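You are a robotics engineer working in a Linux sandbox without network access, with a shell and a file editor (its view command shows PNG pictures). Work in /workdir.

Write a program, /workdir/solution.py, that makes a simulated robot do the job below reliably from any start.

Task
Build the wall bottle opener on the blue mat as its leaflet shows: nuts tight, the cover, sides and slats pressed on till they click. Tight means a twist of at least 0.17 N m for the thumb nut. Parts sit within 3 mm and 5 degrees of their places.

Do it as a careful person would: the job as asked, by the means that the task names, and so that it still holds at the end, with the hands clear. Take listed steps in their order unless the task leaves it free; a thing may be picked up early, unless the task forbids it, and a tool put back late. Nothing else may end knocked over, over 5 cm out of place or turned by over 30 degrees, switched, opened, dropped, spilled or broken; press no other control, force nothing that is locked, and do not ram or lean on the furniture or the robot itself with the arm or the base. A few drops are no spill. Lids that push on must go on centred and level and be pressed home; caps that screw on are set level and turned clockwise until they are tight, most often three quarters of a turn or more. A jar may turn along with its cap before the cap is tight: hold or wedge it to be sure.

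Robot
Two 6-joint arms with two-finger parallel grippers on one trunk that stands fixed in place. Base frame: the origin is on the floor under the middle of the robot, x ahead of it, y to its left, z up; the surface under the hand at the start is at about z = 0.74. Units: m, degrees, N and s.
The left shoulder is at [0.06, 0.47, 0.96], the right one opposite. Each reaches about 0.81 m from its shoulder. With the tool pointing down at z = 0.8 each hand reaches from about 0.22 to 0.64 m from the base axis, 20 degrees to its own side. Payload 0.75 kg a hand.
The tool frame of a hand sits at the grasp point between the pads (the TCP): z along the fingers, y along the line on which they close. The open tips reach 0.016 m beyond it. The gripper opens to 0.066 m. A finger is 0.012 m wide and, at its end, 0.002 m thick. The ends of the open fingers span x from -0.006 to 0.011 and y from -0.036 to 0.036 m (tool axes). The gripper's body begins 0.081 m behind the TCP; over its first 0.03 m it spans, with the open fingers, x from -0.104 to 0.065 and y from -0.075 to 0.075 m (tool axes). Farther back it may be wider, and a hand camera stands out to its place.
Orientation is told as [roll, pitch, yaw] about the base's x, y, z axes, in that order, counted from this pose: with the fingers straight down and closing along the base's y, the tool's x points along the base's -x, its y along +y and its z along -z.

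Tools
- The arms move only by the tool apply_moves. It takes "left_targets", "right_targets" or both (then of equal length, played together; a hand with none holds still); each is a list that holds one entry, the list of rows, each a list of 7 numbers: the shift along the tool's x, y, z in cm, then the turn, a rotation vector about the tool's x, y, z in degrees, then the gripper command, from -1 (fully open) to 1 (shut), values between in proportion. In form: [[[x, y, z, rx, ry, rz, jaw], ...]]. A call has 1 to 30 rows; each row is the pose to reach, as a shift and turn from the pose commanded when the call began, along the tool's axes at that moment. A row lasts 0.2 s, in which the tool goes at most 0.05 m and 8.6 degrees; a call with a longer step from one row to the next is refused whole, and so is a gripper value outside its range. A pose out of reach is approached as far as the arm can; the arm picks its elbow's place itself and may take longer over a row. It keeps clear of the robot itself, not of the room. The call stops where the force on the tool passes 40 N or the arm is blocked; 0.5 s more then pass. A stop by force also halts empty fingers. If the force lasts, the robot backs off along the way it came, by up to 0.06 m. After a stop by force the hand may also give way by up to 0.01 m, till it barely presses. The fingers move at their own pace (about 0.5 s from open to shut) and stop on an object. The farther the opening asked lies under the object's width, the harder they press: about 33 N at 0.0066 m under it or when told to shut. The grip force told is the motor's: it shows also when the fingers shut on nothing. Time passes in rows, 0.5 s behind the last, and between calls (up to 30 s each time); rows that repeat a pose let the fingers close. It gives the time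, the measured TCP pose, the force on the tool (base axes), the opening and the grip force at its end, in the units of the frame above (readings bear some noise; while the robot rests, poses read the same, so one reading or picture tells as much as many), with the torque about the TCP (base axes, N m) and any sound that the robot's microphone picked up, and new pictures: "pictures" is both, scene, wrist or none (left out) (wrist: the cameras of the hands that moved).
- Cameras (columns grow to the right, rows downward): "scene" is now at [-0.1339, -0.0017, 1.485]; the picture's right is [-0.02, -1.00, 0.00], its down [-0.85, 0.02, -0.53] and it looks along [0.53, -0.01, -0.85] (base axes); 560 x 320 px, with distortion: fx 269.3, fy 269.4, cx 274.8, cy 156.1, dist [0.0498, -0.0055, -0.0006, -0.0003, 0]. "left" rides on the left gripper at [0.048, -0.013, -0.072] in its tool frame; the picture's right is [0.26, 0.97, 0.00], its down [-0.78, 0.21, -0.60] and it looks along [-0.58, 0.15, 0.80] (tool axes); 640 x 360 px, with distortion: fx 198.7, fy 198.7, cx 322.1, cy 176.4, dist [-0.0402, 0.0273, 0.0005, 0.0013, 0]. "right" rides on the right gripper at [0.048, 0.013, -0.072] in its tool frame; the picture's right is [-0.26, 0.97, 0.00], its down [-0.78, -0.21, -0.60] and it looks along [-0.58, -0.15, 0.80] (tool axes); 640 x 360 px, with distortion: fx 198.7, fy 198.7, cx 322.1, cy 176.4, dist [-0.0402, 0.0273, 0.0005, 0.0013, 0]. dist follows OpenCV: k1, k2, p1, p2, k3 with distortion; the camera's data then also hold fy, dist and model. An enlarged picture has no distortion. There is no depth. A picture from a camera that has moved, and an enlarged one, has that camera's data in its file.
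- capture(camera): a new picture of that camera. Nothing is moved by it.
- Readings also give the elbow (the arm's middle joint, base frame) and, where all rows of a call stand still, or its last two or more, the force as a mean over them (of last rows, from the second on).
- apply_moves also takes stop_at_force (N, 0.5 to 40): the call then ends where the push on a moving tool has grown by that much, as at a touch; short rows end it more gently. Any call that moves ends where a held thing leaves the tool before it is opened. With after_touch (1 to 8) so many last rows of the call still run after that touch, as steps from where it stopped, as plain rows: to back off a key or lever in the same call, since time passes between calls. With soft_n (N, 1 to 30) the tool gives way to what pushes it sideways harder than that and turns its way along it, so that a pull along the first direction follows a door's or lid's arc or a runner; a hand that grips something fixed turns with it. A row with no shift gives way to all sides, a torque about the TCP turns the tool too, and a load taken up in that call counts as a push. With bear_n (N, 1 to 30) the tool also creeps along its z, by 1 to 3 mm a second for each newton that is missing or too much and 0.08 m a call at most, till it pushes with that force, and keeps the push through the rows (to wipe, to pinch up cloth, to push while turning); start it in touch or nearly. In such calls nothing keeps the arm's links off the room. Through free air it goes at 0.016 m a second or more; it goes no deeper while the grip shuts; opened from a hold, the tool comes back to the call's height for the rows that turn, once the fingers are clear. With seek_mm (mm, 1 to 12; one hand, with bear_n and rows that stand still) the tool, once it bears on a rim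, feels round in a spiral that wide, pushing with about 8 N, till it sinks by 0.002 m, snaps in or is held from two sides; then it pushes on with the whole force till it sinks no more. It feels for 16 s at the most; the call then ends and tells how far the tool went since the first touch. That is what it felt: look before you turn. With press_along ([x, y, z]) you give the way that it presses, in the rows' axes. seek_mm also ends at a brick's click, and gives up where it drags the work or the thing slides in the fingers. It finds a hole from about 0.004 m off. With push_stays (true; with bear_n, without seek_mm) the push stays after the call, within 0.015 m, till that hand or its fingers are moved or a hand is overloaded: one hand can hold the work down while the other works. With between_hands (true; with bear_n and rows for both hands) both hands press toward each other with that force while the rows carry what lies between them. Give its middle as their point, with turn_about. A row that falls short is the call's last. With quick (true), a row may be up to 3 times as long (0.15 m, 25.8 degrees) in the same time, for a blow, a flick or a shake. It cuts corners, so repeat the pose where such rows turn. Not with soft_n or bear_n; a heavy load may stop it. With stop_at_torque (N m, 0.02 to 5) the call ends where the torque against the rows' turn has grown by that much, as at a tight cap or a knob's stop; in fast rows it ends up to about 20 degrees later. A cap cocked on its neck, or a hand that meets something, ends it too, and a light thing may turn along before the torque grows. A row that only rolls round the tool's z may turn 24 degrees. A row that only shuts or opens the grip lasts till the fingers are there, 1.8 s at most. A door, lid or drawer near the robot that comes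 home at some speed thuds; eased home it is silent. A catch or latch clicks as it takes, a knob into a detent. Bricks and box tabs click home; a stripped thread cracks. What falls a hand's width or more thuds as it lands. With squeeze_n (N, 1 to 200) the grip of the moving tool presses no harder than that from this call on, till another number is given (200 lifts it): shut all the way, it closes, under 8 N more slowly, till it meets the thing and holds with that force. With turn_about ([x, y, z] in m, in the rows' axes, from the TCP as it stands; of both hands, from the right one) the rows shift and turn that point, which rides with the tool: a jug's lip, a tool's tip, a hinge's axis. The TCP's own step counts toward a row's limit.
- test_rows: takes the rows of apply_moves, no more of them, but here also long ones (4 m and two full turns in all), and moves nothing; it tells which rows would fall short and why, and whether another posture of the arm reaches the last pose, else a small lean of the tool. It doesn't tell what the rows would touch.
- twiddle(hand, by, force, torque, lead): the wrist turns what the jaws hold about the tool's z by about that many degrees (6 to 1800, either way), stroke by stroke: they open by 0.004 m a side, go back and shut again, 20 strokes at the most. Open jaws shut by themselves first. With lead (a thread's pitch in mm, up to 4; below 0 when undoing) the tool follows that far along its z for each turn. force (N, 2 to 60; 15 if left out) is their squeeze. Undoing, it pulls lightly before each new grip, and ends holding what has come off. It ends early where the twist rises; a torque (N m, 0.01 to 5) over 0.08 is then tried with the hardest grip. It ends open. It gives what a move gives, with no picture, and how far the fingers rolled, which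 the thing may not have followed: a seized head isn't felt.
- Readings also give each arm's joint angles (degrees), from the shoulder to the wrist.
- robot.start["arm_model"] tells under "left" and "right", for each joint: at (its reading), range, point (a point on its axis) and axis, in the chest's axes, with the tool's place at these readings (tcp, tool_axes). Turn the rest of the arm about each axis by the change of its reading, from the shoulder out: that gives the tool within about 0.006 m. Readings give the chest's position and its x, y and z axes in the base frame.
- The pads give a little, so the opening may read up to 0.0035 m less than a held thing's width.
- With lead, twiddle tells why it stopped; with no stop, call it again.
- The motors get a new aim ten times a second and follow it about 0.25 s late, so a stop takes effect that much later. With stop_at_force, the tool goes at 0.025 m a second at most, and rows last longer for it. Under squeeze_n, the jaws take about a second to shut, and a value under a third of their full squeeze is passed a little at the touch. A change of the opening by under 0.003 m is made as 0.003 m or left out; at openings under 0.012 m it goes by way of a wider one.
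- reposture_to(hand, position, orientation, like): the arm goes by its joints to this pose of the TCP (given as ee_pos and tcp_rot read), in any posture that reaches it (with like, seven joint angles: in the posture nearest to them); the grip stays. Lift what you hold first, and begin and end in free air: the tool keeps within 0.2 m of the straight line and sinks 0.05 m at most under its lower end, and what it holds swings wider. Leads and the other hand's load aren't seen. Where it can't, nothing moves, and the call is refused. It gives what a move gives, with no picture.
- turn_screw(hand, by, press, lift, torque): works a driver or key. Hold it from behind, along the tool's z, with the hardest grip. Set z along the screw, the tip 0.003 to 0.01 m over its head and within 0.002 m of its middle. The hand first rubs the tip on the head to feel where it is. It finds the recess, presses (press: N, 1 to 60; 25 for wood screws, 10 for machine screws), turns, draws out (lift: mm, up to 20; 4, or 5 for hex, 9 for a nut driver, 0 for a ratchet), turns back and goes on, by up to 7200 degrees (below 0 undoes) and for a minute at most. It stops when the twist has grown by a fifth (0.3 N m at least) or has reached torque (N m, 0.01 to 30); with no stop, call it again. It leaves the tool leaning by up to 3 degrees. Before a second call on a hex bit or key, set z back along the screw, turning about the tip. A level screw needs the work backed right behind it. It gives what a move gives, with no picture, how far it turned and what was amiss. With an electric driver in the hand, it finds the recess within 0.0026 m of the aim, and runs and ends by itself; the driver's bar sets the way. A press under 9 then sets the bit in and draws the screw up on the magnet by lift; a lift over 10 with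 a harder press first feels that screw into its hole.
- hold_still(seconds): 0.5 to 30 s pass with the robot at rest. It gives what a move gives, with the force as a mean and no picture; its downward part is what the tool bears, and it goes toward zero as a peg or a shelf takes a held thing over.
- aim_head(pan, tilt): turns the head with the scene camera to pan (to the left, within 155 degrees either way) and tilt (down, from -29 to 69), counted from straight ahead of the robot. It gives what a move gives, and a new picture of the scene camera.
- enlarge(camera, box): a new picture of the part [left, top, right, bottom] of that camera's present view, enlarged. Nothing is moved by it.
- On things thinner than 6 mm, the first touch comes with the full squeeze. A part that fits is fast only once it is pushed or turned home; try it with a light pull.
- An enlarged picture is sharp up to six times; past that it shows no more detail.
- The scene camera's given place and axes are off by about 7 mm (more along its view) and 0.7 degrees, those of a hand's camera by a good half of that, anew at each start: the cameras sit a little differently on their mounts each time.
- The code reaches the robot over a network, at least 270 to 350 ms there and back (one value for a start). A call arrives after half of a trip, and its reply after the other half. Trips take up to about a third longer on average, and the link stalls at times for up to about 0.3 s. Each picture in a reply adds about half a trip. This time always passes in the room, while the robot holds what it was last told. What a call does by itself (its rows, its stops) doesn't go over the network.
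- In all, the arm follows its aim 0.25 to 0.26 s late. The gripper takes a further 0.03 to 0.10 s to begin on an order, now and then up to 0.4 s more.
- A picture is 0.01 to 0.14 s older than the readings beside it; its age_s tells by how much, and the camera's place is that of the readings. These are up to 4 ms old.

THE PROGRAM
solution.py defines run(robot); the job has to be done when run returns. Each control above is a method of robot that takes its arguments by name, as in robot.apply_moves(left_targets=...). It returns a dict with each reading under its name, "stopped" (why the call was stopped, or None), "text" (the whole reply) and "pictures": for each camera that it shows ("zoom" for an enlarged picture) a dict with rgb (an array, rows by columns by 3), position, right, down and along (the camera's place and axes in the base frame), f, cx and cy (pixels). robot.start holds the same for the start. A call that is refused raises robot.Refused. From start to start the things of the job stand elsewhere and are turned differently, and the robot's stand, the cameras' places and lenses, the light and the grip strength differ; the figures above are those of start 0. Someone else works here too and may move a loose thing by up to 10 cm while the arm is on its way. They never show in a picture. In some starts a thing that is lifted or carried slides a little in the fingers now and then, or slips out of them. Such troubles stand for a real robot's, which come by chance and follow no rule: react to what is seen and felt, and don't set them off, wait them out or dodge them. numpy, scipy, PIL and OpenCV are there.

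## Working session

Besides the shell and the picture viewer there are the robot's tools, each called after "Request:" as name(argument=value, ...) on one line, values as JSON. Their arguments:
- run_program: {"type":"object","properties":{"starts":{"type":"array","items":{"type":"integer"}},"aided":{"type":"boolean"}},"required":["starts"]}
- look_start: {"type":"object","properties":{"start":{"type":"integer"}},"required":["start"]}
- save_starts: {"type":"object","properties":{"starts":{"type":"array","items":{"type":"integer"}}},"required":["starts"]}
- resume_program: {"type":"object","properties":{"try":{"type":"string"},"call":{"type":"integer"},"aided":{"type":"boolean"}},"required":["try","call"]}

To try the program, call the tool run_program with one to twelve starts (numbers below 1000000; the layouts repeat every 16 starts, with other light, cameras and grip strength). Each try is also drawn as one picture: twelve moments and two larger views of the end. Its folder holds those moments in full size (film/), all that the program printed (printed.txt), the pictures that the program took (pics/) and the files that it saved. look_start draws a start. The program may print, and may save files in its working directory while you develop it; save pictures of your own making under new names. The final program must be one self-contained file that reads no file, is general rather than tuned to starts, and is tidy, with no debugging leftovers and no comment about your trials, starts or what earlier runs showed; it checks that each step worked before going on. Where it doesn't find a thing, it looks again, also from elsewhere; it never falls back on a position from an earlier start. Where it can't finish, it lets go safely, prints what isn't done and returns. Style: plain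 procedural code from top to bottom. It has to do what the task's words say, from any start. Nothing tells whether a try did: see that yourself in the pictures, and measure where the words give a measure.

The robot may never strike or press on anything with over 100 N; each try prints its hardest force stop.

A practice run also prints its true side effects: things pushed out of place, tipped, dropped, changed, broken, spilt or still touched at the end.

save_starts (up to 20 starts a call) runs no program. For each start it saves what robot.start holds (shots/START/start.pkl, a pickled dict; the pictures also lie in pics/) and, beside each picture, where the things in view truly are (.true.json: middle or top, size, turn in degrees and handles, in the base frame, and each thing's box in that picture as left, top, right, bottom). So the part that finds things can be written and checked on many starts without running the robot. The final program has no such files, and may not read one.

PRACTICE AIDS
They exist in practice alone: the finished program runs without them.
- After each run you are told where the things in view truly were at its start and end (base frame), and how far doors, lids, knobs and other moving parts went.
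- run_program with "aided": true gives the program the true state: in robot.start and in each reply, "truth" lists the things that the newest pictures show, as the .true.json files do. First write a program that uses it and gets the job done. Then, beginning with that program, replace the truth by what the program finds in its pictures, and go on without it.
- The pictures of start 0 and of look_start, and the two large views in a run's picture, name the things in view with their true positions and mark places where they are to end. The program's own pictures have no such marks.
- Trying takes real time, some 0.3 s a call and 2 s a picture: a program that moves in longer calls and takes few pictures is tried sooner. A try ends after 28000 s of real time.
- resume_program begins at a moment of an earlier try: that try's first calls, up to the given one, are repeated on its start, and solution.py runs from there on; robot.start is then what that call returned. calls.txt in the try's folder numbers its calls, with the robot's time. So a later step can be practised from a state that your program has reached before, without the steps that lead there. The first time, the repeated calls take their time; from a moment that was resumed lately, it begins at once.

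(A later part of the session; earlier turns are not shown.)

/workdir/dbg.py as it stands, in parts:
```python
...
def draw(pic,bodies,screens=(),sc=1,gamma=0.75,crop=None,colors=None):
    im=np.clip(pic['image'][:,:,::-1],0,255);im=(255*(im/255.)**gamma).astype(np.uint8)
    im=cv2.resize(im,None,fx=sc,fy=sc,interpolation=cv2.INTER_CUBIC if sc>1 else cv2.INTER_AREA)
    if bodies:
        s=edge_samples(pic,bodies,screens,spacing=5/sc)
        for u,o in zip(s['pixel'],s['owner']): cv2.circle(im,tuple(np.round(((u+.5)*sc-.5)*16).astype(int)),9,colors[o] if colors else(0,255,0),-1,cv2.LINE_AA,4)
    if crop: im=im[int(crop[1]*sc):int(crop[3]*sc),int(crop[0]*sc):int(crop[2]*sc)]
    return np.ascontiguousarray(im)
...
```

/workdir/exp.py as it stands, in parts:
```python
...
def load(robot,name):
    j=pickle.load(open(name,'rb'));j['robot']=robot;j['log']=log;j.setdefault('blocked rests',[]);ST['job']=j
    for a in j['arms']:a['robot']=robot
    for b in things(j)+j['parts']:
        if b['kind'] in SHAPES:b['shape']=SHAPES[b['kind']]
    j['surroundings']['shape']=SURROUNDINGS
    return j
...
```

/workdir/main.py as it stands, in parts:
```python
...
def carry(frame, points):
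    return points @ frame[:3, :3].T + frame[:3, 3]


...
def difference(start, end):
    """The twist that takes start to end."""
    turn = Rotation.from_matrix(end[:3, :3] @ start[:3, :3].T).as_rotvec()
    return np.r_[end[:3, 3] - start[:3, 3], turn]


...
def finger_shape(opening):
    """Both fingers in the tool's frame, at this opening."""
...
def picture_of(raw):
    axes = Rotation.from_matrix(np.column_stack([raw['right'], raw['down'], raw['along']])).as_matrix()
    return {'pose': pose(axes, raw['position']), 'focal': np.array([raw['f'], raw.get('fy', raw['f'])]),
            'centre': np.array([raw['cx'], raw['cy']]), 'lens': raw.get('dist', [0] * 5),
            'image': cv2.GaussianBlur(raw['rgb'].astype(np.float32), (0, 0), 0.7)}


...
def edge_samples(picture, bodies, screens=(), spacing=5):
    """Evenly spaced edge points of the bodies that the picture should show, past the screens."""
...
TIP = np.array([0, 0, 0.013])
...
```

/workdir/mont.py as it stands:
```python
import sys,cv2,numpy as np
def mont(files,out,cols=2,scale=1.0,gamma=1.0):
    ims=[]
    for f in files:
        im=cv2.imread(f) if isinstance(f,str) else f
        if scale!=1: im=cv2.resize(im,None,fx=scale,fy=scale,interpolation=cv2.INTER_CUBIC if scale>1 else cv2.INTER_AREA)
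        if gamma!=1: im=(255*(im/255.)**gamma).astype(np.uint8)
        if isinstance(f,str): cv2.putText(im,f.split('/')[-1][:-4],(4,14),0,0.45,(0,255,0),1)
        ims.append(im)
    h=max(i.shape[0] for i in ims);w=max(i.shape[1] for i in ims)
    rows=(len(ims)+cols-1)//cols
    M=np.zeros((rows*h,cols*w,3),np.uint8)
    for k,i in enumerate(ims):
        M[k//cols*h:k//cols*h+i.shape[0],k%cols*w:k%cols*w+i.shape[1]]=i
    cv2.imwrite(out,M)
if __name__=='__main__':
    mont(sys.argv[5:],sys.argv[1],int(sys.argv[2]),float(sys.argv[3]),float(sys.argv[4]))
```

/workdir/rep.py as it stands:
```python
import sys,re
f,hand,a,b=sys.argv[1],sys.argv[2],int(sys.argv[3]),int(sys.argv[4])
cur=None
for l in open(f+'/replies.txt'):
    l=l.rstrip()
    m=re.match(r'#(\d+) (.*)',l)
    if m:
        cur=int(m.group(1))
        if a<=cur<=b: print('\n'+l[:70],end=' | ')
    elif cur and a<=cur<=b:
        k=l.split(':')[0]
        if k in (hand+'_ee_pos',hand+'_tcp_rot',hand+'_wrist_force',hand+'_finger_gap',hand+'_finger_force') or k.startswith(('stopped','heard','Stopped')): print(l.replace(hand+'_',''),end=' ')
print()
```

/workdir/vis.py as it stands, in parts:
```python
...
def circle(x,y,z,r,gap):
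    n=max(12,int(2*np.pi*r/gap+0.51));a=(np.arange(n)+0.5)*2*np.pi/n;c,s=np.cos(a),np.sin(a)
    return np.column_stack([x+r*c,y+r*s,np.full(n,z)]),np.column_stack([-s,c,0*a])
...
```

```bash
cd /workdir; head -20 runs/044_start128/log.txt | cut -c1-250; cat src/b_vision.py
```

```text
#17 L1 ok x5 m0.74 brd 0.72/160 cam 15.8/2.4 
#19 L2 ok x1 m0.74 brd 0.80/297 cam 6.7/0.5 
#21 L3 ok x1 m0.73 brd 0.77/237 cam 2.6/0.4 
#32 L4 ok x5 m0.74 brd 0.81/266 cam 15.3/6.2 
#34 L5 ok x1 m0.73 brd 0.81/360 cam 5.6/0.4 
#36 L6 ok x5 m0.69 brd 0.67/238 cam 1.7/0.4 
#36 PLAN plinth ('fit', 'left', 0.9, 15, array([ 0., -0.,  4.]))
#36 take_hold
 #40 L7 ok x1 m0.73 brd 0.76/214 cam 1.7/0.2 plinth 0.95/285 w0.93 true [-145. -215.   15.] err [-0.1 -0.4  0.2] tilt 0/0
#45 take_hold FALSE
#45 FAILED plinth
#45 survey
 #51 F1 scene ['plinth'] FOUND plinth 0.90 true [-144. -216.   15.] err [-0.3 -1.1  0.1] tilt 0/0
#51 PLAN plinth ('fit', 'left', 1.0, 15, array([-9.,  0.,  4.]))
#51 take_hold
 #55 L8 ok x1 m0.71 brd 0.89/31 cam 1.7/0.3 plinth 0.96/291 w0.92 true [-144. -216.   15.] err [-0.2 -0.3  0.1] tilt 0/0
#60 take_hold FALSE
#60 FAILED plinth
#60 survey
 #67 F2 scene ['plinth'] FOUND plinth 0.91 true [-145. -199.   15.] err [-0.6 -0.7  0. ] tilt 0/0
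# ---------------------------------------------------------------- fitting shapes to pictures

# Rounds of a fit: how far edges are looked for, and how far off they may lie in each step (pixels).
ROUNDS = ((8, (4, 3, 2.5)), (6, (2.5, 2, 1.5)), (4, (1.2, 1, 1)))
FINER = ROUNDS[1:]
CHANCE = np.random.default_rng(0)


def picture_of(raw):
    axes = Rotation.from_matrix(np.column_stack([raw['right'], raw['down'], raw['along']])).as_matrix()
    return {'pose': pose(axes, raw['position']), 'focal': np.array([raw['f'], raw.get('fy', raw['f'])]),
            'centre': np.array([raw['cx'], raw['cy']]), 'lens': raw.get('dist', [0] * 5),
            'image': cv2.GaussianBlur(raw['rgb'].astype(np.float32), (0, 0), 0.7)}


def project(picture, points):
    local = carry(invert(picture['pose']), points)
    depth = np.maximum(local[..., 2], 1e-4)
    x, y = np.clip(local[..., 0] / depth, -2.2, 2.2), np.clip(local[..., 1] / depth, -2.2, 2.2)
    k1, k2, p1, p2, k3 = picture['lens']
    r = x * x + y * y
    scale = 1 + r * (k1 + r * (k2 + r * k3))
    bent = np.stack([x * scale + 2 * p1 * x * y + p2 * (r + 2 * x * x),
                     y * scale + p1 * (r + 2 * y * y) + 2 * p2 * x * y], -1)
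    return bent * picture['focal'] + picture['centre'], depth


def in_frame(picture, pixels, depth, border=4):
    height, width = picture['image'].shape[:2]
    return (depth > 0.02) & (pixels > border).all(-1) & (pixels < (width - 1 - border, height - 1 - border)).all(-1)


def edge_samples(picture, bodies, screens=(), spacing=5):
    """Evenly spaced edge points of the bodies that the picture should show, past the screens."""
    eye = picture['pose'][:3, 3]
    columns = []
    for number, body in enumerate(bodies):
        points, along, index = outline(body['shape'], carry(invert(body['pose']), eye))
        columns.append((carry(body['pose'], points), along @ body['pose'][:3, :3].T * body['shape']['gap'],
                        index, np.full(len(index), number)))
    points, along, index, owner = map(np.concatenate, zip(*columns))
    pixels, depth = project(picture, points)
    step = (project(picture, points + 0.05 * along)[0] - pixels) / 0.05
    length = np.linalg.norm(step, axis=1) + 1e-9
    keep = np.nonzero(in_frame(picture, pixels, depth) & (index * 0.618 % 1 < length / spacing - 1e-6))[0]
    for body in [*bodies, *screens]:
        keep = keep[~hidden(points[keep], eye, body)]
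    normal = step[keep, ::-1] * (1, -1) / length[keep, None]
    return {'point': points[keep], 'pixel': pixels[keep], 'normal': normal, 'depth': depth[keep],
            'owner': owner[keep], 'index': index[keep]}


def colours_at(picture, pixels):
    return cv2.remap(picture['image'], pixels.astype(np.float32), None, cv2.INTER_LINEAR, borderMode=cv2.BORDER_REPLICATE)


def edges_across(picture, samples, reach):
    """Places and strengths (0 to 1) of the picture's edges along each sample's normal."""
    pixel, normal = samples['pixel'][:, None], samples['normal'][:, None]
    if not len(pixel):
        return np.zeros((2, 0, 2 * reach + 1))
    line = pixel + np.arange(-reach - 2, reach + 3)[:, None] * normal
    colour = sum(colours_at(picture, line + side * normal[..., ::-1] * (-1, 1)) for side in (-1.3, 0, 1.3)) / 3
    change = np.linalg.norm(colour[:, 2:] - colour[:, :-2], axis=2) / 2
    before, here, after = change[:, :-2], change[:, 1:-1], change[:, 2:]
    peak = (here > before) & (here >= after)
    place = np.arange(-reach, reach + 1) + 0.5 * peak * (before - after) / np.minimum(before - 2 * here + after, -1e-6)
    contrast = (here / (colour[:, 2:-2].mean(2) + 30)) ** 2
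    return place, peak * contrast / (contrast + 0.04 ** 2)


def pixel_motion(picture, points, pivot, twists):
    """How the points move in the picture for each of the twists about the pivot."""
    local = carry(invert(picture['pose']), points)
    move = (twists[:3].T + np.cross(twists[3:].T, (points - pivot)[:, None])) @ picture['pose'][:3, :3]
    return (move[..., :2] - move[..., 2:] * (local[:, :2] / local[:, 2:])[:, None]) / local[:, 2:, None] * picture['focal']


def edge_maps(picture, blur):
    """Half-size maps of the edges' strength for twelve directions."""
    if 'edges' not in picture:
        image = picture['image']
        dx, dy = cv2.Sobel(image, -1, 1, 0) / 8, cv2.Sobel(image, -1, 0, 1) / 8
        xx, xy, yy = (dx * dx).sum(2), (dx * dy).sum(2), (dy * dy).sum(2)
        contrast = (xx + yy) / (image.mean(2) + 30) ** 2
        strength, angle = contrast / (contrast + 0.05 ** 2), np.arctan2(2 * xy, xx - yy)
        picture['edges'] = [cv2.pyrDown(strength * np.exp(6 * (np.cos(angle - k * np.pi / 6) - 1))) for k in range(12)]
    if blur not in picture:
        picture[blur] = np.stack([cv2.GaussianBlur(layer, (0, 0), blur / 2) for layer in picture['edges']]) * (blur + 1) / 2
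    return picture[blur]


def edge_support(maps, pixels, normals):
    """The mean of the maps over each row of pixels."""
    layer = np.round(np.arctan2(normals[:, 1], normals[:, 0]) / (np.pi / 12)).astype(int) % 12
    column = np.clip(pixels[..., 0] / 2 + 0.5, 0, maps.shape[2] - 1).astype(int)
    row = np.clip(pixels[..., 1] / 2 + 0.5, 0, maps.shape[1] - 1).astype(int)
    return maps[layer, row, column].mean(-1)


def mover(members, twists, pivot=None):
    """Bodies and pictures that move as one, and the doubt about their pose."""
    pivot = members[0]['pose'][:3, 3] if pivot is None else pivot
    return {'members': members, 'twists': twists, 'pivot': pivot.copy(), 'moved': np.zeros(twists.shape[1])}


def shift_mover(group, amount):
    twist = group['twists'] @ amount
    for member in group['members']:
        member['pose'] = twisted(member['pose'], twist, group['pivot'])
    group['pivot'] += twist[:3]
    group['moved'] += amount


def sample_motion(picture, bodies, samples, group):
    members = [id(member) for member in group['members']]
    sense = np.array([id(body) in members for body in bodies], float) - (id(picture) in members)
    return pixel_motion(picture, samples['point'], group['pivot'], group['twists']) * sense[samples['owner'], None, None]


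def rough_fit(picture, bodies, screens, group, again=True):
    """Moves a group to the best of many random poses within its doubt, then searches ever closer.

    After a long move it searches again from there.
    """
    samples = edge_samples(picture, bodies, screens, spacing=5 if len(bodies) == 1 else 11)
    if len(samples['pixel']) < 12:
        return
    motion = sample_motion(picture, bodies, samples, group)
    count = motion.shape[1]
    doubt = np.median(np.linalg.norm(motion, axis=(1, 2)))
    best, scatter = np.zeros(count), 1.3 * np.eye(count)
    for blur, tries in ((10, 2500), (6, 1500), (3, 600), (2, 300)):
        if blur > max(doubt, 3):
            continue
        maps, tries = edge_maps(picture, blur), tries * count // 6
        for _ in range(2):
            guesses = best + CHANCE.standard_normal((tries, count)) @ scatter.T
            guesses[0] = best
            pixels = samples['pixel'] + np.tensordot(guesses, motion, (1, 1))
            merit = edge_support(maps, pixels, samples['normal']) - 0.006 * ((guesses + group['moved']) ** 2).sum(1)
            leaders = guesses[np.argsort(-merit)[:max(14, tries // 40)]]
            best = leaders[0]
            scatter = np.linalg.cholesky((leaders - best).T @ (leaders - best) / len(leaders) + 1e-4 * np.eye(count))
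    shift_mover(group, best)
    if again and np.median(np.linalg.norm(best @ motion, axis=1)) > 12:
        rough_fit(picture, bodies, screens, group, False)


def fine_fit(pictures, bodies, screens, groups, rounds=ROUNDS):
    """Least-squares fit of the groups' poses. Notes in each body how many of its edge points were in
    view and how well they match, in all and in the weakest direction, and in each group the doubt that is left."""
    ends = np.cumsum([0] + [len(group['moved']) for group in groups])
    for reach, widths in rounds:
        columns = []
        for picture in pictures:
            samples = edge_samples(picture, bodies, screens)
            motion = np.hstack([sample_motion(picture, bodies, samples, group) for group in groups])
            noise = np.hypot(1, 0.0003 * picture['focal'][0] / samples['depth'])
            columns.append(((motion * samples['normal'][:, None]).sum(2), noise, samples['owner'], samples['normal'],
                            *edges_across(picture, samples, reach)))
        slope, noise, owner, normal, place, strength = map(np.concatenate, zip(*columns))
        moved = np.concatenate([group['moved'] for group in groups])
        step = np.zeros(len(moved))
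        for width in widths:
            scale = np.maximum(width, 0.8 * noise)[:, None]
            merit = strength * np.exp(-0.5 * ((place - (slope @ step)[:, None]) / scale) ** 2)
            match = merit.max(1)
            weighted = slope.T * (0.5 * match / noise ** 2)
            doubt = np.linalg.inv(weighted @ slope + np.eye(len(moved)))
            step = doubt @ (weighted @ place[np.arange(len(place)), merit.argmax(1)] - moved)
        for group, first, last in zip(groups, ends, ends[1:]):
            shift_mover(group, step[first:last])
            group['doubt'] = doubt[first:last, first:last]
    facing = np.cos(np.arctan2(*normal.T)[:, None] - np.arange(6) * np.pi / 6) ** 4
    for number, body in enumerate(bodies):
        own = owner == number
        body.update(seen=int(own.sum()), match=match[own].sum() / max(own.sum(), 1),
                    weakest=(match[own] @ facing[own] / (facing[own].sum(0) + 1)).min())
    return match.sum() / max(len(match), 1), len(match)
```

```bash
cd /workdir; export PYTHONPATH=.:$PYTHONPATH OMP_NUM_THREADS=1; cat > t_fing.py <<'E'
import glob,pickle,numpy as np
from main import *
np.set_printoptions(precision=1,suppress=True,linewidth=200)
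for d in sorted(glob.glob('runs/0*')):
    f=sorted(glob.glob(d+'/s0_*.pkl'))
    if not f: continue
    try:j=pickle.load(open(f[0],'rb'))
    except Exception as e: continue
    print(d,*[difference(np.eye(4),a['fingers'])*np.r_[[1e3]*3,[57.3]*3] for a in j['arms']],'tip',*[(carry(a['fingers'],TIP)-TIP)*1e3 for a in j['arms']])
E
python3 t_fing.py | tail -70; ls runs/044_start128/pics | head -60 | tr '\n' ' '
```

```text
runs/027_start2 [ 3.7 -4.6 -3.4  0.2  0.   0. ] [ 9.2 -2.1 -5.9 -0.6  0.3  0.1] tip [ 3.7 -4.7 -3.4] [ 9.3 -2.  -5.9]
runs/027_start3 [ 1.   1.1 -0.1  0.1 -0.2 -0.3] [ 6.3  4.1  0.3 -0.1 -0.3 -0.1] tip [ 1.   1.1 -0.1] [6.2 4.1 0.3]
runs/027_start5 [ 2.   1.9 -4.5 -0.2 -0.1  0. ] [0. 0. 0. 0. 0. 0.] tip [ 2.   1.9 -4.5] [0. 0. 0.]
runs/027_start6 [-5.1  4.3  0.3 -0.1 -0.1 -0.5] [-0.7 -1.  -0.4 -0.3 -0.3  0.3] tip [-5.2  4.3  0.3] [-0.8 -0.9 -0.4]
runs/029_start17 [ 3.  -3.1 -1.2  0.2  0.1 -0.4] [-2.2 -2.8  6.9  0.1  0.1  0.1] tip [ 3.1 -3.1 -1.2] [-2.2 -2.9  6.9]
runs/029_start18 [ 1.1 -1.1  2.4  0.1  0.2 -0.5] [ 4.2 -2.4  0.7 -0.   0.1  0.1] tip [ 1.2 -1.1  2.4] [ 4.3 -2.4  0.7]
runs/029_start19 [0. 0. 0. 0. 0. 0.] [0. 0. 0. 0. 0. 0.] tip [0. 0. 0.] [0. 0. 0.]
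runs/029_start20 [ 5.5 -4.4 -3.5 -0.1 -0.2 -0.1] [ 6.5  0.2 -2.1 -0.1 -0.3  0.1] tip [ 5.5 -4.4 -3.5] [ 6.4  0.3 -2.1]
runs/029_start21 [ 2.8 -0.3 -4.3  0.1 -0.1 -0.3] [ 1.6 -1.5  4.1 -0.4  0.   0.2] tip [ 2.8 -0.3 -4.3] [ 1.6 -1.4  4.1]
runs/029_start23 [ 0.4 -1.2 -4.9  0.   0.  -0.3] [ 3.4 -4.3  6.  -0.2  0.1  0.5] tip [ 0.4 -1.3 -4.9] [ 3.5 -4.3  6. ]
runs/029_start25 [ 4.4 -2.2 -1.3  0.1 -0.  -0.1] [ 6.9  2.6  1.1  0.4 -0.1 -0. ] tip [ 4.4 -2.2 -1.3] [6.9 2.5 1.1]
runs/029_start26 [ 1.9  0.5  0.6  0.1  0.1 -0.1] [-0.6 -2.3  2.3 -0.4 -0.2 -0.1] tip [2.  0.5 0.6] [-0.6 -2.2  2.3]
runs/029_start27 [ 2.9  0.5 -1.4 -0.1  0.  -0.1] [ 4.4 -2.3 -1.8 -0.2 -0.1 -0.1] tip [ 2.9  0.5 -1.4] [ 4.4 -2.3 -1.8]
runs/032_start28 [-0.8  3.2  1.  -0.2  0.1 -0.2] [ 6.5 -3.7  5.8  0.1 -0.2 -0.1] tip [-0.7  3.3  1. ] [ 6.5 -3.7  5.8]
runs/032_start30 [-1.4 -3.1  9.6 -0.1  0.2 -0.3] [ 0.9 -1.3  1.2  0.3 -0.4  0.1] tip [-1.3 -3.   9.6] [ 0.8 -1.4  1.2]
runs/032_start33 [-2.5  1.7  3.4  0.1 -0.1 -0.2] [-1.2  1.7  4.5  0.  -0.   0.3] tip [-2.6  1.7  3.4] [-1.2  1.6  4.5]
runs/032_start34 [ 6.4  1.2  1.2 -0.1  0.1 -0.2] [ 1.  -1.7 -5.1  0.2 -0.2 -0.1] tip [6.4 1.3 1.2] [ 0.9 -1.7 -5.1]
runs/032_start36 [ 6.7  0.7 -3.3 -0.1 -0.2 -0.1] [ 5.5  2.5 -3.4 -0.5 -0.   0.5] tip [ 6.6  0.8 -3.3] [ 5.5  2.6 -3.4]
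runs/032_start37 [-0.2 -1.7  7.1 -0.2 -0.2 -0.4] [ 4.5 -0.5 -1.8  0.1 -0.2  0.5] tip [-0.2 -1.6  7.1] [ 4.4 -0.5 -1.8]
runs/032_start39 [ 3.6  0.1 -2.3  0.5 -0.2 -0.4] [-3.6 -5.5  4.6  0.1 -0.1 -0.1] tip [ 3.5 -0.  -2.3] [-3.6 -5.5  4.6]
runs/032_start40 [ 3.4  0.7 -2.9 -0.2  0.   0.1] [ 3.8  2.4 -1.  -0.1 -0.2  0.2] tip [ 3.4  0.8 -2.9] [ 3.8  2.4 -1. ]
runs/032_start41 [10.2  0.6 -0.7  0.   0.1  0. ] [ 5.4  0.9  0.4 -0.5  0.   0.2] tip [10.2  0.6 -0.7] [5.4 1.  0.4]
runs/032_start42 [-3.5 -2.9  2.1 -0.  -0.3 -0.1] [ 3.1 -0.9  0.8 -0.5 -0.1  0.3] tip [-3.6 -2.9  2.1] [ 3.  -0.8  0.8]
runs/032_start45 [ 3.6 -4.1 -0.5 -0.1 -0.1 -0.3] [ 3.3 -4.1  3.5 -0.   0.3 -0.1] tip [ 3.6 -4.1 -0.5] [ 3.3 -4.1  3.4]
runs/032_start47 [ 2.3  0.4  6.7  0.   0.1 -0.3] [ 8.1  2.8  2.1 -0.4 -0.2  0. ] tip [2.3 0.4 6.7] [8.  2.9 2.1]
runs/038_start48 [-3.3 -3.3  1.5 -0.3  0.1 -0.2] [ 1.  -1.   1.4 -0.2 -0.1  0.2] tip [-3.3 -3.3  1.5] [ 1.  -1.   1.4]
runs/038_start49 [ 0.   2.6 -0.8 -0.1 -0.3 -0.1] [ 4.5  5.  -1.1  0.1 -0.1  0. ] tip [-0.1  2.7 -0.8] [ 4.5  5.  -1.1]
runs/038_start51 [  7.2  -3.3 -11.6  -0.6   0.2  -0.1] [-5.1 -3.8  9.3 -0.4 -0.1  0.3] tip [  7.3  -3.2 -11.6] [-5.2 -3.8  9.3]
runs/038_start52 [ 0.6 -4.6  2.7  0.2  0.2 -0.1] [ 7.7 -1.9 -2.  -0.3  0.4 -0.1] tip [ 0.7 -4.7  2.7] [ 7.8 -1.8 -2. ]
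runs/038_start55 [-1.3  1.5  7.1 -0.  -0.2 -0.1] [ 1.2 -1.8  3.1 -0.5  0.2  0.3] tip [-1.4  1.5  7.1] [ 1.3 -1.7  3.1]
runs/038_start56 [ 3.   0.6 -0.2 -0.1  0.1 -0.2] [ 1.5  2.7 -6.8 -0.1 -0.4  0.3] tip [ 3.   0.6 -0.2] [ 1.5  2.7 -6.8]
runs/038_start59 [ 4.4  1.  -3.9 -0.1 -0.1 -0.1] [ 1.4 -1.9  1.1 -0.3  0.2  0.1] tip [ 4.4  1.  -3.9] [ 1.5 -1.8  1.1]
runs/038_start60 [ 2.5 -4.3 -4.1 -0.1 -0.1 -0.3] [-1.   1.3  4.8 -0.1 -0.2 -0.1] tip [ 2.4 -4.2 -4.1] [-1.1  1.3  4.8]
runs/038_start61 [ 6.4 -5.   5.6 -0.4  0.  -0.2] [ 1.6  0.  10.1 -0.   0.1 -0.1] tip [ 6.4 -4.9  5.6] [ 1.6  0.1 10.1]
runs/038_start62 [0.5 1.8 0.7 0.  0.1 0.1] [5.4 3.2 2.2 0.2 0.2 0.4] tip [0.5 1.8 0.7] [5.4 3.1 2.2]
runs/038_start63 [ 2.7  0.8  6.3 -0.1 -0.  -0.2] [ 0.7 -1.3  2.  -0.1 -0.   0.3] tip [2.7 0.8 6.3] [ 0.7 -1.2  2. ]
runs/038_start76 [ 5.1 -0.5 -1.8  0.1 -0.1 -0.1] [ 7.1  1.6  2.6 -0.1  0.  -0.1] tip [ 5.1 -0.5 -1.8] [7.1 1.6 2.6]
runs/040_start65 [ 1.4 -1.7 -2.6 -0.3  0.1 -0.1] [ 5.5  2.7  3.4 -0.1 -0.   0. ] tip [ 1.4 -1.6 -2.6] [5.5 2.7 3.4]
runs/040_start66 [ 5.4  1.7 -8.3 -0.1 -0.  -0.2] [ 8.3  4.6 -7.7 -0.  -0.  -0.1] tip [ 5.4  1.7 -8.3] [ 8.2  4.6 -7.7]
runs/040_start67 [ 1.4 -0.8  2.9 -0.3  0.   0.3] [-1.1 -0.5  3.3  0.  -0.1  0.2] tip [ 1.4 -0.8  2.9] [-1.1 -0.5  3.3]
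runs/040_start68 [ 2.9  0.6 -0.4 -0.2 -0.4 -0.1] [-1.7 -0.3  3.9 -0.2  0.   0.2] tip [ 2.8  0.6 -0.4] [-1.7 -0.2  3.9]
runs/040_start69 [ 2.6 -1.6 -8.4  0.  -0.  -0.3] [ 8.6  4.8 -4.4 -0.5 -0.3  0.1] tip [ 2.6 -1.6 -8.4] [ 8.6  4.9 -4.4]
runs/040_start71 [ 3.   2.9  2.4  0.  -0.  -0.3] [ 5.6 -0.7  0.6  0.2  0.   0.2] tip [3.  2.9 2.4] [ 5.6 -0.8  0.6]
runs/040_start72 [ 1.4  1.1  0.5 -0.2 -0.2 -0.5] [ 1.8  4.7  1.9  0.1 -0.   0.1] tip [1.3 1.1 0.5] [1.8 4.7 1.9]
runs/040_start78 [ 1.5 -0.3  2.5  0.2 -0.2 -0.1] [-0.5  2.9  2.3 -0.1 -0.4  0.1] tip [ 1.4 -0.3  2.5] [-0.6  3.   2.3]
runs/040_start79 [-4.6 -5.4  2.3  0.4 -0.5 -0.6] [ 9.4  1.5 -3.8 -0.   0.1  0.3] tip [-4.7 -5.5  2.3] [ 9.4  1.5 -3.8]
runs/040_start87 [ 7.7 -3.  -0.4 -0.5  0.1  0. ] [ 4.2 -3.5  0.2 -0.2  0.   0.1] tip [ 7.7 -2.9 -0.4] [ 4.2 -3.5  0.2]
runs/040_start92 [  6.7  -5.6 -11.1  -0.1   0.1   0. ] [ 6.1  2.2  1.7 -0.1 -0.4 -0.6] tip [  6.8  -5.6 -11.1] [6.  2.2 1.7]
runs/040_start94 [ 2.8  3.  -0.4 -0.3  0.2 -0.1] [ 3.9 -0.7  6.7  0.2  0.4  0.7] tip [ 2.9  3.1 -0.4] [ 3.9 -0.7  6.7]
runs/041_start100 [ 2.3 -2.4  2.2  0.1  0.  -0.1] [ 3.5  1.8  1.7 -0.1 -0.1  0.1] tip [ 2.3 -2.4  2.2] [3.5 1.8 1.7]
runs/041_start101 [ 1.3  4.7  5.  -0.2 -0.2 -0. ] [ 0.6 -3.7  4.2 -0.4 -0.3 -0. ] tip [1.2 4.7 5. ] [ 0.5 -3.6  4.2]
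runs/041_start103 [ 4.6  3.3 -5.2  0.2  0.2 -0.1] [-0.5 -0.4 -1.7  0.1 -0.2 -0. ] tip [ 4.6  3.3 -5.2] [-0.5 -0.5 -1.7]
runs/041_start106 [ 5.9  6.1 -5.4 -0.3  0.3 -0.3] [ 7.9 -0.  -2.4 -0.3  0.1  0.4] tip [ 5.9  6.2 -5.4] [ 7.9  0.  -2.4]
runs/041_start108 [-5.6  5.3  9.7  0.  -0.2  0.1] [ 2.1 -0.4 -1.9 -0.2 -0.3 -0.3] tip [-5.7  5.3  9.7] [ 2.1 -0.4 -1.9]
runs/041_start109 [ 5.  -1.  -7.6  0.1 -0.1  0.1] [ 3.3  5.7 -5.8 -0.1 -0.2 -0.1] tip [ 4.9 -1.  -7.6] [ 3.3  5.7 -5.8]
runs/041_start110 [ 4.   0.7  2.7  0.1 -0.  -0.5] [ 8.4  1.1 -2.7  0.2  0.   0.1] tip [4.  0.7 2.7] [ 8.4  1.  -2.7]
runs/041_start96 [ 7.  -4.5 -5.6 -0.6  0.   0.1] [-0.5 -0.1  6.7  0.2 -0.1  0.3] tip [ 7.  -4.4 -5.6] [-0.5 -0.2  6.7]
runs/041_start97 [-1.5 -0.7  0.1  0.1 -0.1 -0.3] [ 1.2  1.  -6.  -0.1 -0.3  0.2] tip [-1.5 -0.7  0.1] [ 1.1  1.1 -6. ]
runs/041_start98 [ 7.2 -2.9 -0.7  0.3  0.3  0.1] [ 2.4  4.2  1.6  0.1 -0.2  0.2] tip [ 7.3 -3.  -0.7] [2.3 4.2 1.6]
runs/042_start112 [-1.5  0.4  5.6 -0.2 -0.1  0.1] [ 2.4 -2.1  4.1 -0.1  0.1  0. ] tip [-1.5  0.4  5.6] [ 2.4 -2.1  4.1]
runs/042_start113 [ 2.8 -4.7  4.7 -0.1 -0.1  0.2] [ 5.8  3.5 -1.4 -0.2 -0.4  0.3] tip [ 2.8 -4.7  4.7] [ 5.8  3.6 -1.4]
runs/042_start114 [ 5.5 -0.7 -1.4  0.  -0.3 -0.1] [ 5.6 -2.4  3.  -0.5  0.1  0. ] tip [ 5.4 -0.7 -1.4] [ 5.6 -2.3  3. ]
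runs/042_start115 [ 3.6  1.1  1.9  0.1  0.  -0.1] [ 2.3  1.7 -3.7 -0.4 -0.6  0. ] tip [3.6 1.  1.9] [ 2.1  1.8 -3.7]
runs/042_start116 [ 9.5 -5.1 -5.6  0.1 -0.2 -0.1] [ 5.   0.1 -0.8  0.2  0.1  0.2] tip [ 9.4 -5.1 -5.6] [ 5.1  0.1 -0.8]
runs/042_start119 [ 9.2 -0.7 -5.7 -0.  -0.  -0. ] [ 2.8  0.5  1.7 -0.  -0.1  0.1] tip [ 9.2 -0.7 -5.7] [2.8 0.5 1.7]
runs/042_start120 [-1.5  2.5  5.9 -0.1  0.  -0.2] [5.1 3.6 1.  0.3 0.  0. ] tip [-1.5  2.5  5.9] [5.1 3.5 1. ]
runs/042_start121 [ 6.8 -0.3 -3.7  0.  -0.1  0. ] [ 8.2  1.2 -2.4  0.2 -0.1  0.1] tip [ 6.8 -0.3 -3.7] [ 8.2  1.2 -2.4]
runs/042_start123 [ 4.8 -2.3 -4.9  0.2 -0.1 -0.2] [4.7 4.2 1.2 0.1 0.1 0.2] tip [ 4.8 -2.4 -4.9] [4.7 4.2 1.2]
runs/042_start125 [ 1.3  1.3 -2.  -0.3 -0.3 -0. ] [ 0.6  0.7 -1.6 -0.3 -0.3  0.5] tip [ 1.3  1.3 -2. ] [ 0.5  0.8 -1.6]
runs/044_start128 [ 3.1 -3.   7.2 -0.1 -0.2 -0.5] [ 5.1  2.4 -4.5 -0.   0.1 -0.1] tip [ 3.1 -3.   7.2] [ 5.1  2.4 -4.5]
000_left.json 000_left.png 000_right.json 000_right.png 000_scene.json 000_scene.png 003_scene.json 003_scene.png 004_scene.json 004_scene.png 005_zoom.json 005_zoom.png 006_zoom.json 006_zoom.png 007_zoom.json 007_zoom.png 008_zoom.json 008_zoom.png 012_left.json 012_left.png 013_zoom.json 013_zoom.png 015_left.json 015_left.png 016_zoom.json 016_zoom.png 019_left.json 019_left.png 021_left.json 021_left.png 024_left.json 024_left.png 031_right.json 031_right.png 032_zoom.json 032_zoom.png 034_right.json 034_right.png 035_zoom.json 035_zoom.png 038_right.json 038_right.png 040_right.json 040_right.png 043_right.json 043_right.png 047_left.json 047_left.png 048_zoom.json 048_zoom.png 058_scene.json 058_scene.png 059_zoom.json 059_zoom.png 060_zoom.json 060_zoom.png 061_zoom.json 061_zoom.png 062_zoom.json 062_zoom.png 
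```

```bash
cd /workdir; export PYTHONPATH=.:$PYTHONPATH OMP_NUM_THREADS=1; cat dbg.py | head -40; python3 mont.py /tmp/m.png 2 1.0 1.0 runs/044_start128/pics/012_left.png runs/044_start128/pics/013_zoom.png runs/044_start128/pics/015_left.png runs/044_start128/pics/016_zoom.png; cat runs/044_start128/pics/012_left.json
```

```text
from main import *
import pickle,glob,time
from mont import mont
np.set_printoptions(precision=2,suppress=True,linewidth=200)
cv2.setNumThreads(1)
def draw(pic,bodies,screens=(),sc=1,gamma=0.75,crop=None,colors=None):
    im=np.clip(pic['image'][:,:,::-1],0,255);im=(255*(im/255.)**gamma).astype(np.uint8)
    im=cv2.resize(im,None,fx=sc,fy=sc,interpolation=cv2.INTER_CUBIC if sc>1 else cv2.INTER_AREA)
    if bodies:
        s=edge_samples(pic,bodies,screens,spacing=5/sc)
        for u,o in zip(s['pixel'],s['owner']): cv2.circle(im,tuple(np.round(((u+.5)*sc-.5)*16).astype(int)),9,colors[o] if colors else(0,255,0),-1,cv2.LINE_AA,4)
    if crop: im=im[int(crop[1]*sc):int(crop[3]*sc),int(crop[0]*sc):int(crop[2]*sc)]
    return np.ascontiguousarray(im)
DOWN=np.diag([-1.,1,-1])
def readT(r,h): return pose(Rotation.from_euler('xyz',r[h+'_tcp_rot'],degrees=True).as_matrix()@DOWN,r[h+'_ee_pos'])
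{"position": [0.3515, 0.1396, 1.0005], "right": [-0.2533, 0.9673, -0.0082], "down": [0.7733, 0.2076, 0.5992], "along": [0.5814, 0.1455, -0.8006], "f": 198.7, "cx": 322.1, "cy": 176.4, "fy": 198.7, "dist": [-0.0402, 0.0273, 0.0005, 0.0013, 0], "model": "radial", "age_s": 0.03}
```

View /tmp/m.png

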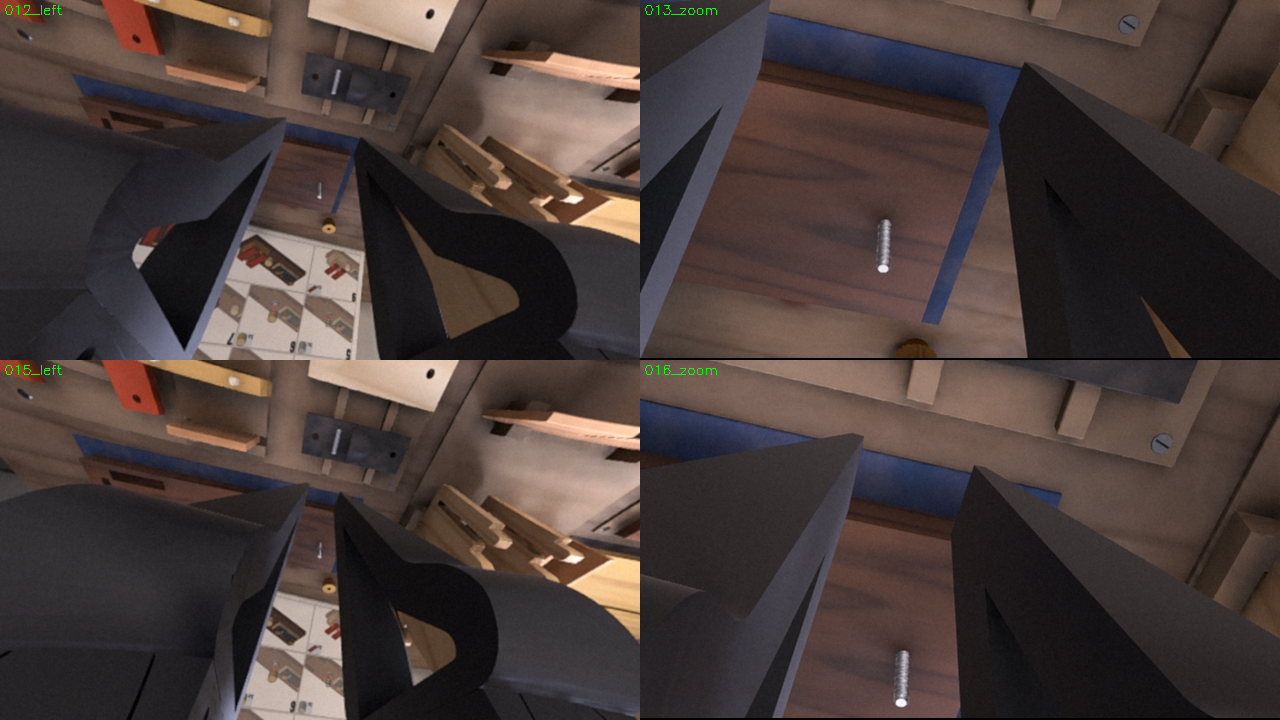

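```bash
cd /workdir; export PYTHONPATH=.:$PYTHONPATH OMP_NUM_THREADS=1; cat > t_fing2.py <<'E'
from dbg import *
import json,sys,re
from PIL import Image
def raw(p):
    j=json.load(open(p[:-4]+'.json'));j['rgb']=np.array(Image.open(p).convert('RGB'));return picture_of(j)
d='runs/044_start128'
j=pickle.load(open(glob.glob(d+'/s0_*.pkl')[0],'rb'));arm=j['arms'][0]
out=[]
for f,gap in (('012_left',.0339),('013_zoom',.0339),('015_left',.014),('016_zoom',.014)):
    p=raw(d+'/pics/'+f+'.png');p['pose']=arm['mount']
    b={'kind':'fingers','shape':finger_shape(gap),'pose':arm['fingers']};b0=dict(b,pose=np.eye(4))
    im=draw(p,[b,b0],colors=[(0,255,0),(0,0,255)],gamma=.55) if 0 else draw(p,[b],gamma=.55)
    s=edge_samples(p,[b0])
    for u in s['pixel']:cv2.circle(im,tuple(np.round(u).astype(int)),1,(0,0,255),-1)
    out.append(cv2.resize(im,(640,360)))
cv2.imwrite('/tmp/m.png',np.vstack([np.hstack(out[:2]),np.hstack(out[2:])]))
E
python3 t_fing2.py; python3 rep.py runs/044_start128 left 9 17 | cut -c1-200
```

```text
#9 apply_moves {} | ee_pos: [0.3993, 0.1512, 0.9276] tcp_rot: [-0.4, -0.2, -0.1] wrist_force: [-8.1, 7.4, -1.3] finger_gap: 0.0659 finger_force: 0.0 
#10 apply_moves {} | ee_pos: [0.3995, 0.1511, 0.9277] tcp_rot: [-0.4, -0.2, -0.1] wrist_force: [-6.1, 6.1, -1.0] finger_gap: 0.0339 finger_force: 0.0 
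#11 capture {'camera': 'left'} | 
#12 enlarge {'camera': 'left', 'box': [250, 119, 434, 223]} | 
#13 apply_moves {} | ee_pos: [0.3998, 0.151, 0.9278] tcp_rot: [-0.4, -0.2, -0.1] wrist_force: [-6.5, 6.2, -1.1] finger_gap: 0.0141 finger_force: 0.1 
#14 capture {'camera': 'left'} | 
#15 enlarge {'camera': 'left', 'box': [249, 103, 423, 201]} | 
#16 apply_moves {} | ee_pos: [0.4001, 0.1507, 0.9279] tcp_rot: [-0.4, -0.3, -0.1] wrist_force: [-2.8, 3.3, 0.0] finger_gap: 0.0659 finger_force: 0.1 
#17 capture {'camera': 'left'} | 
```

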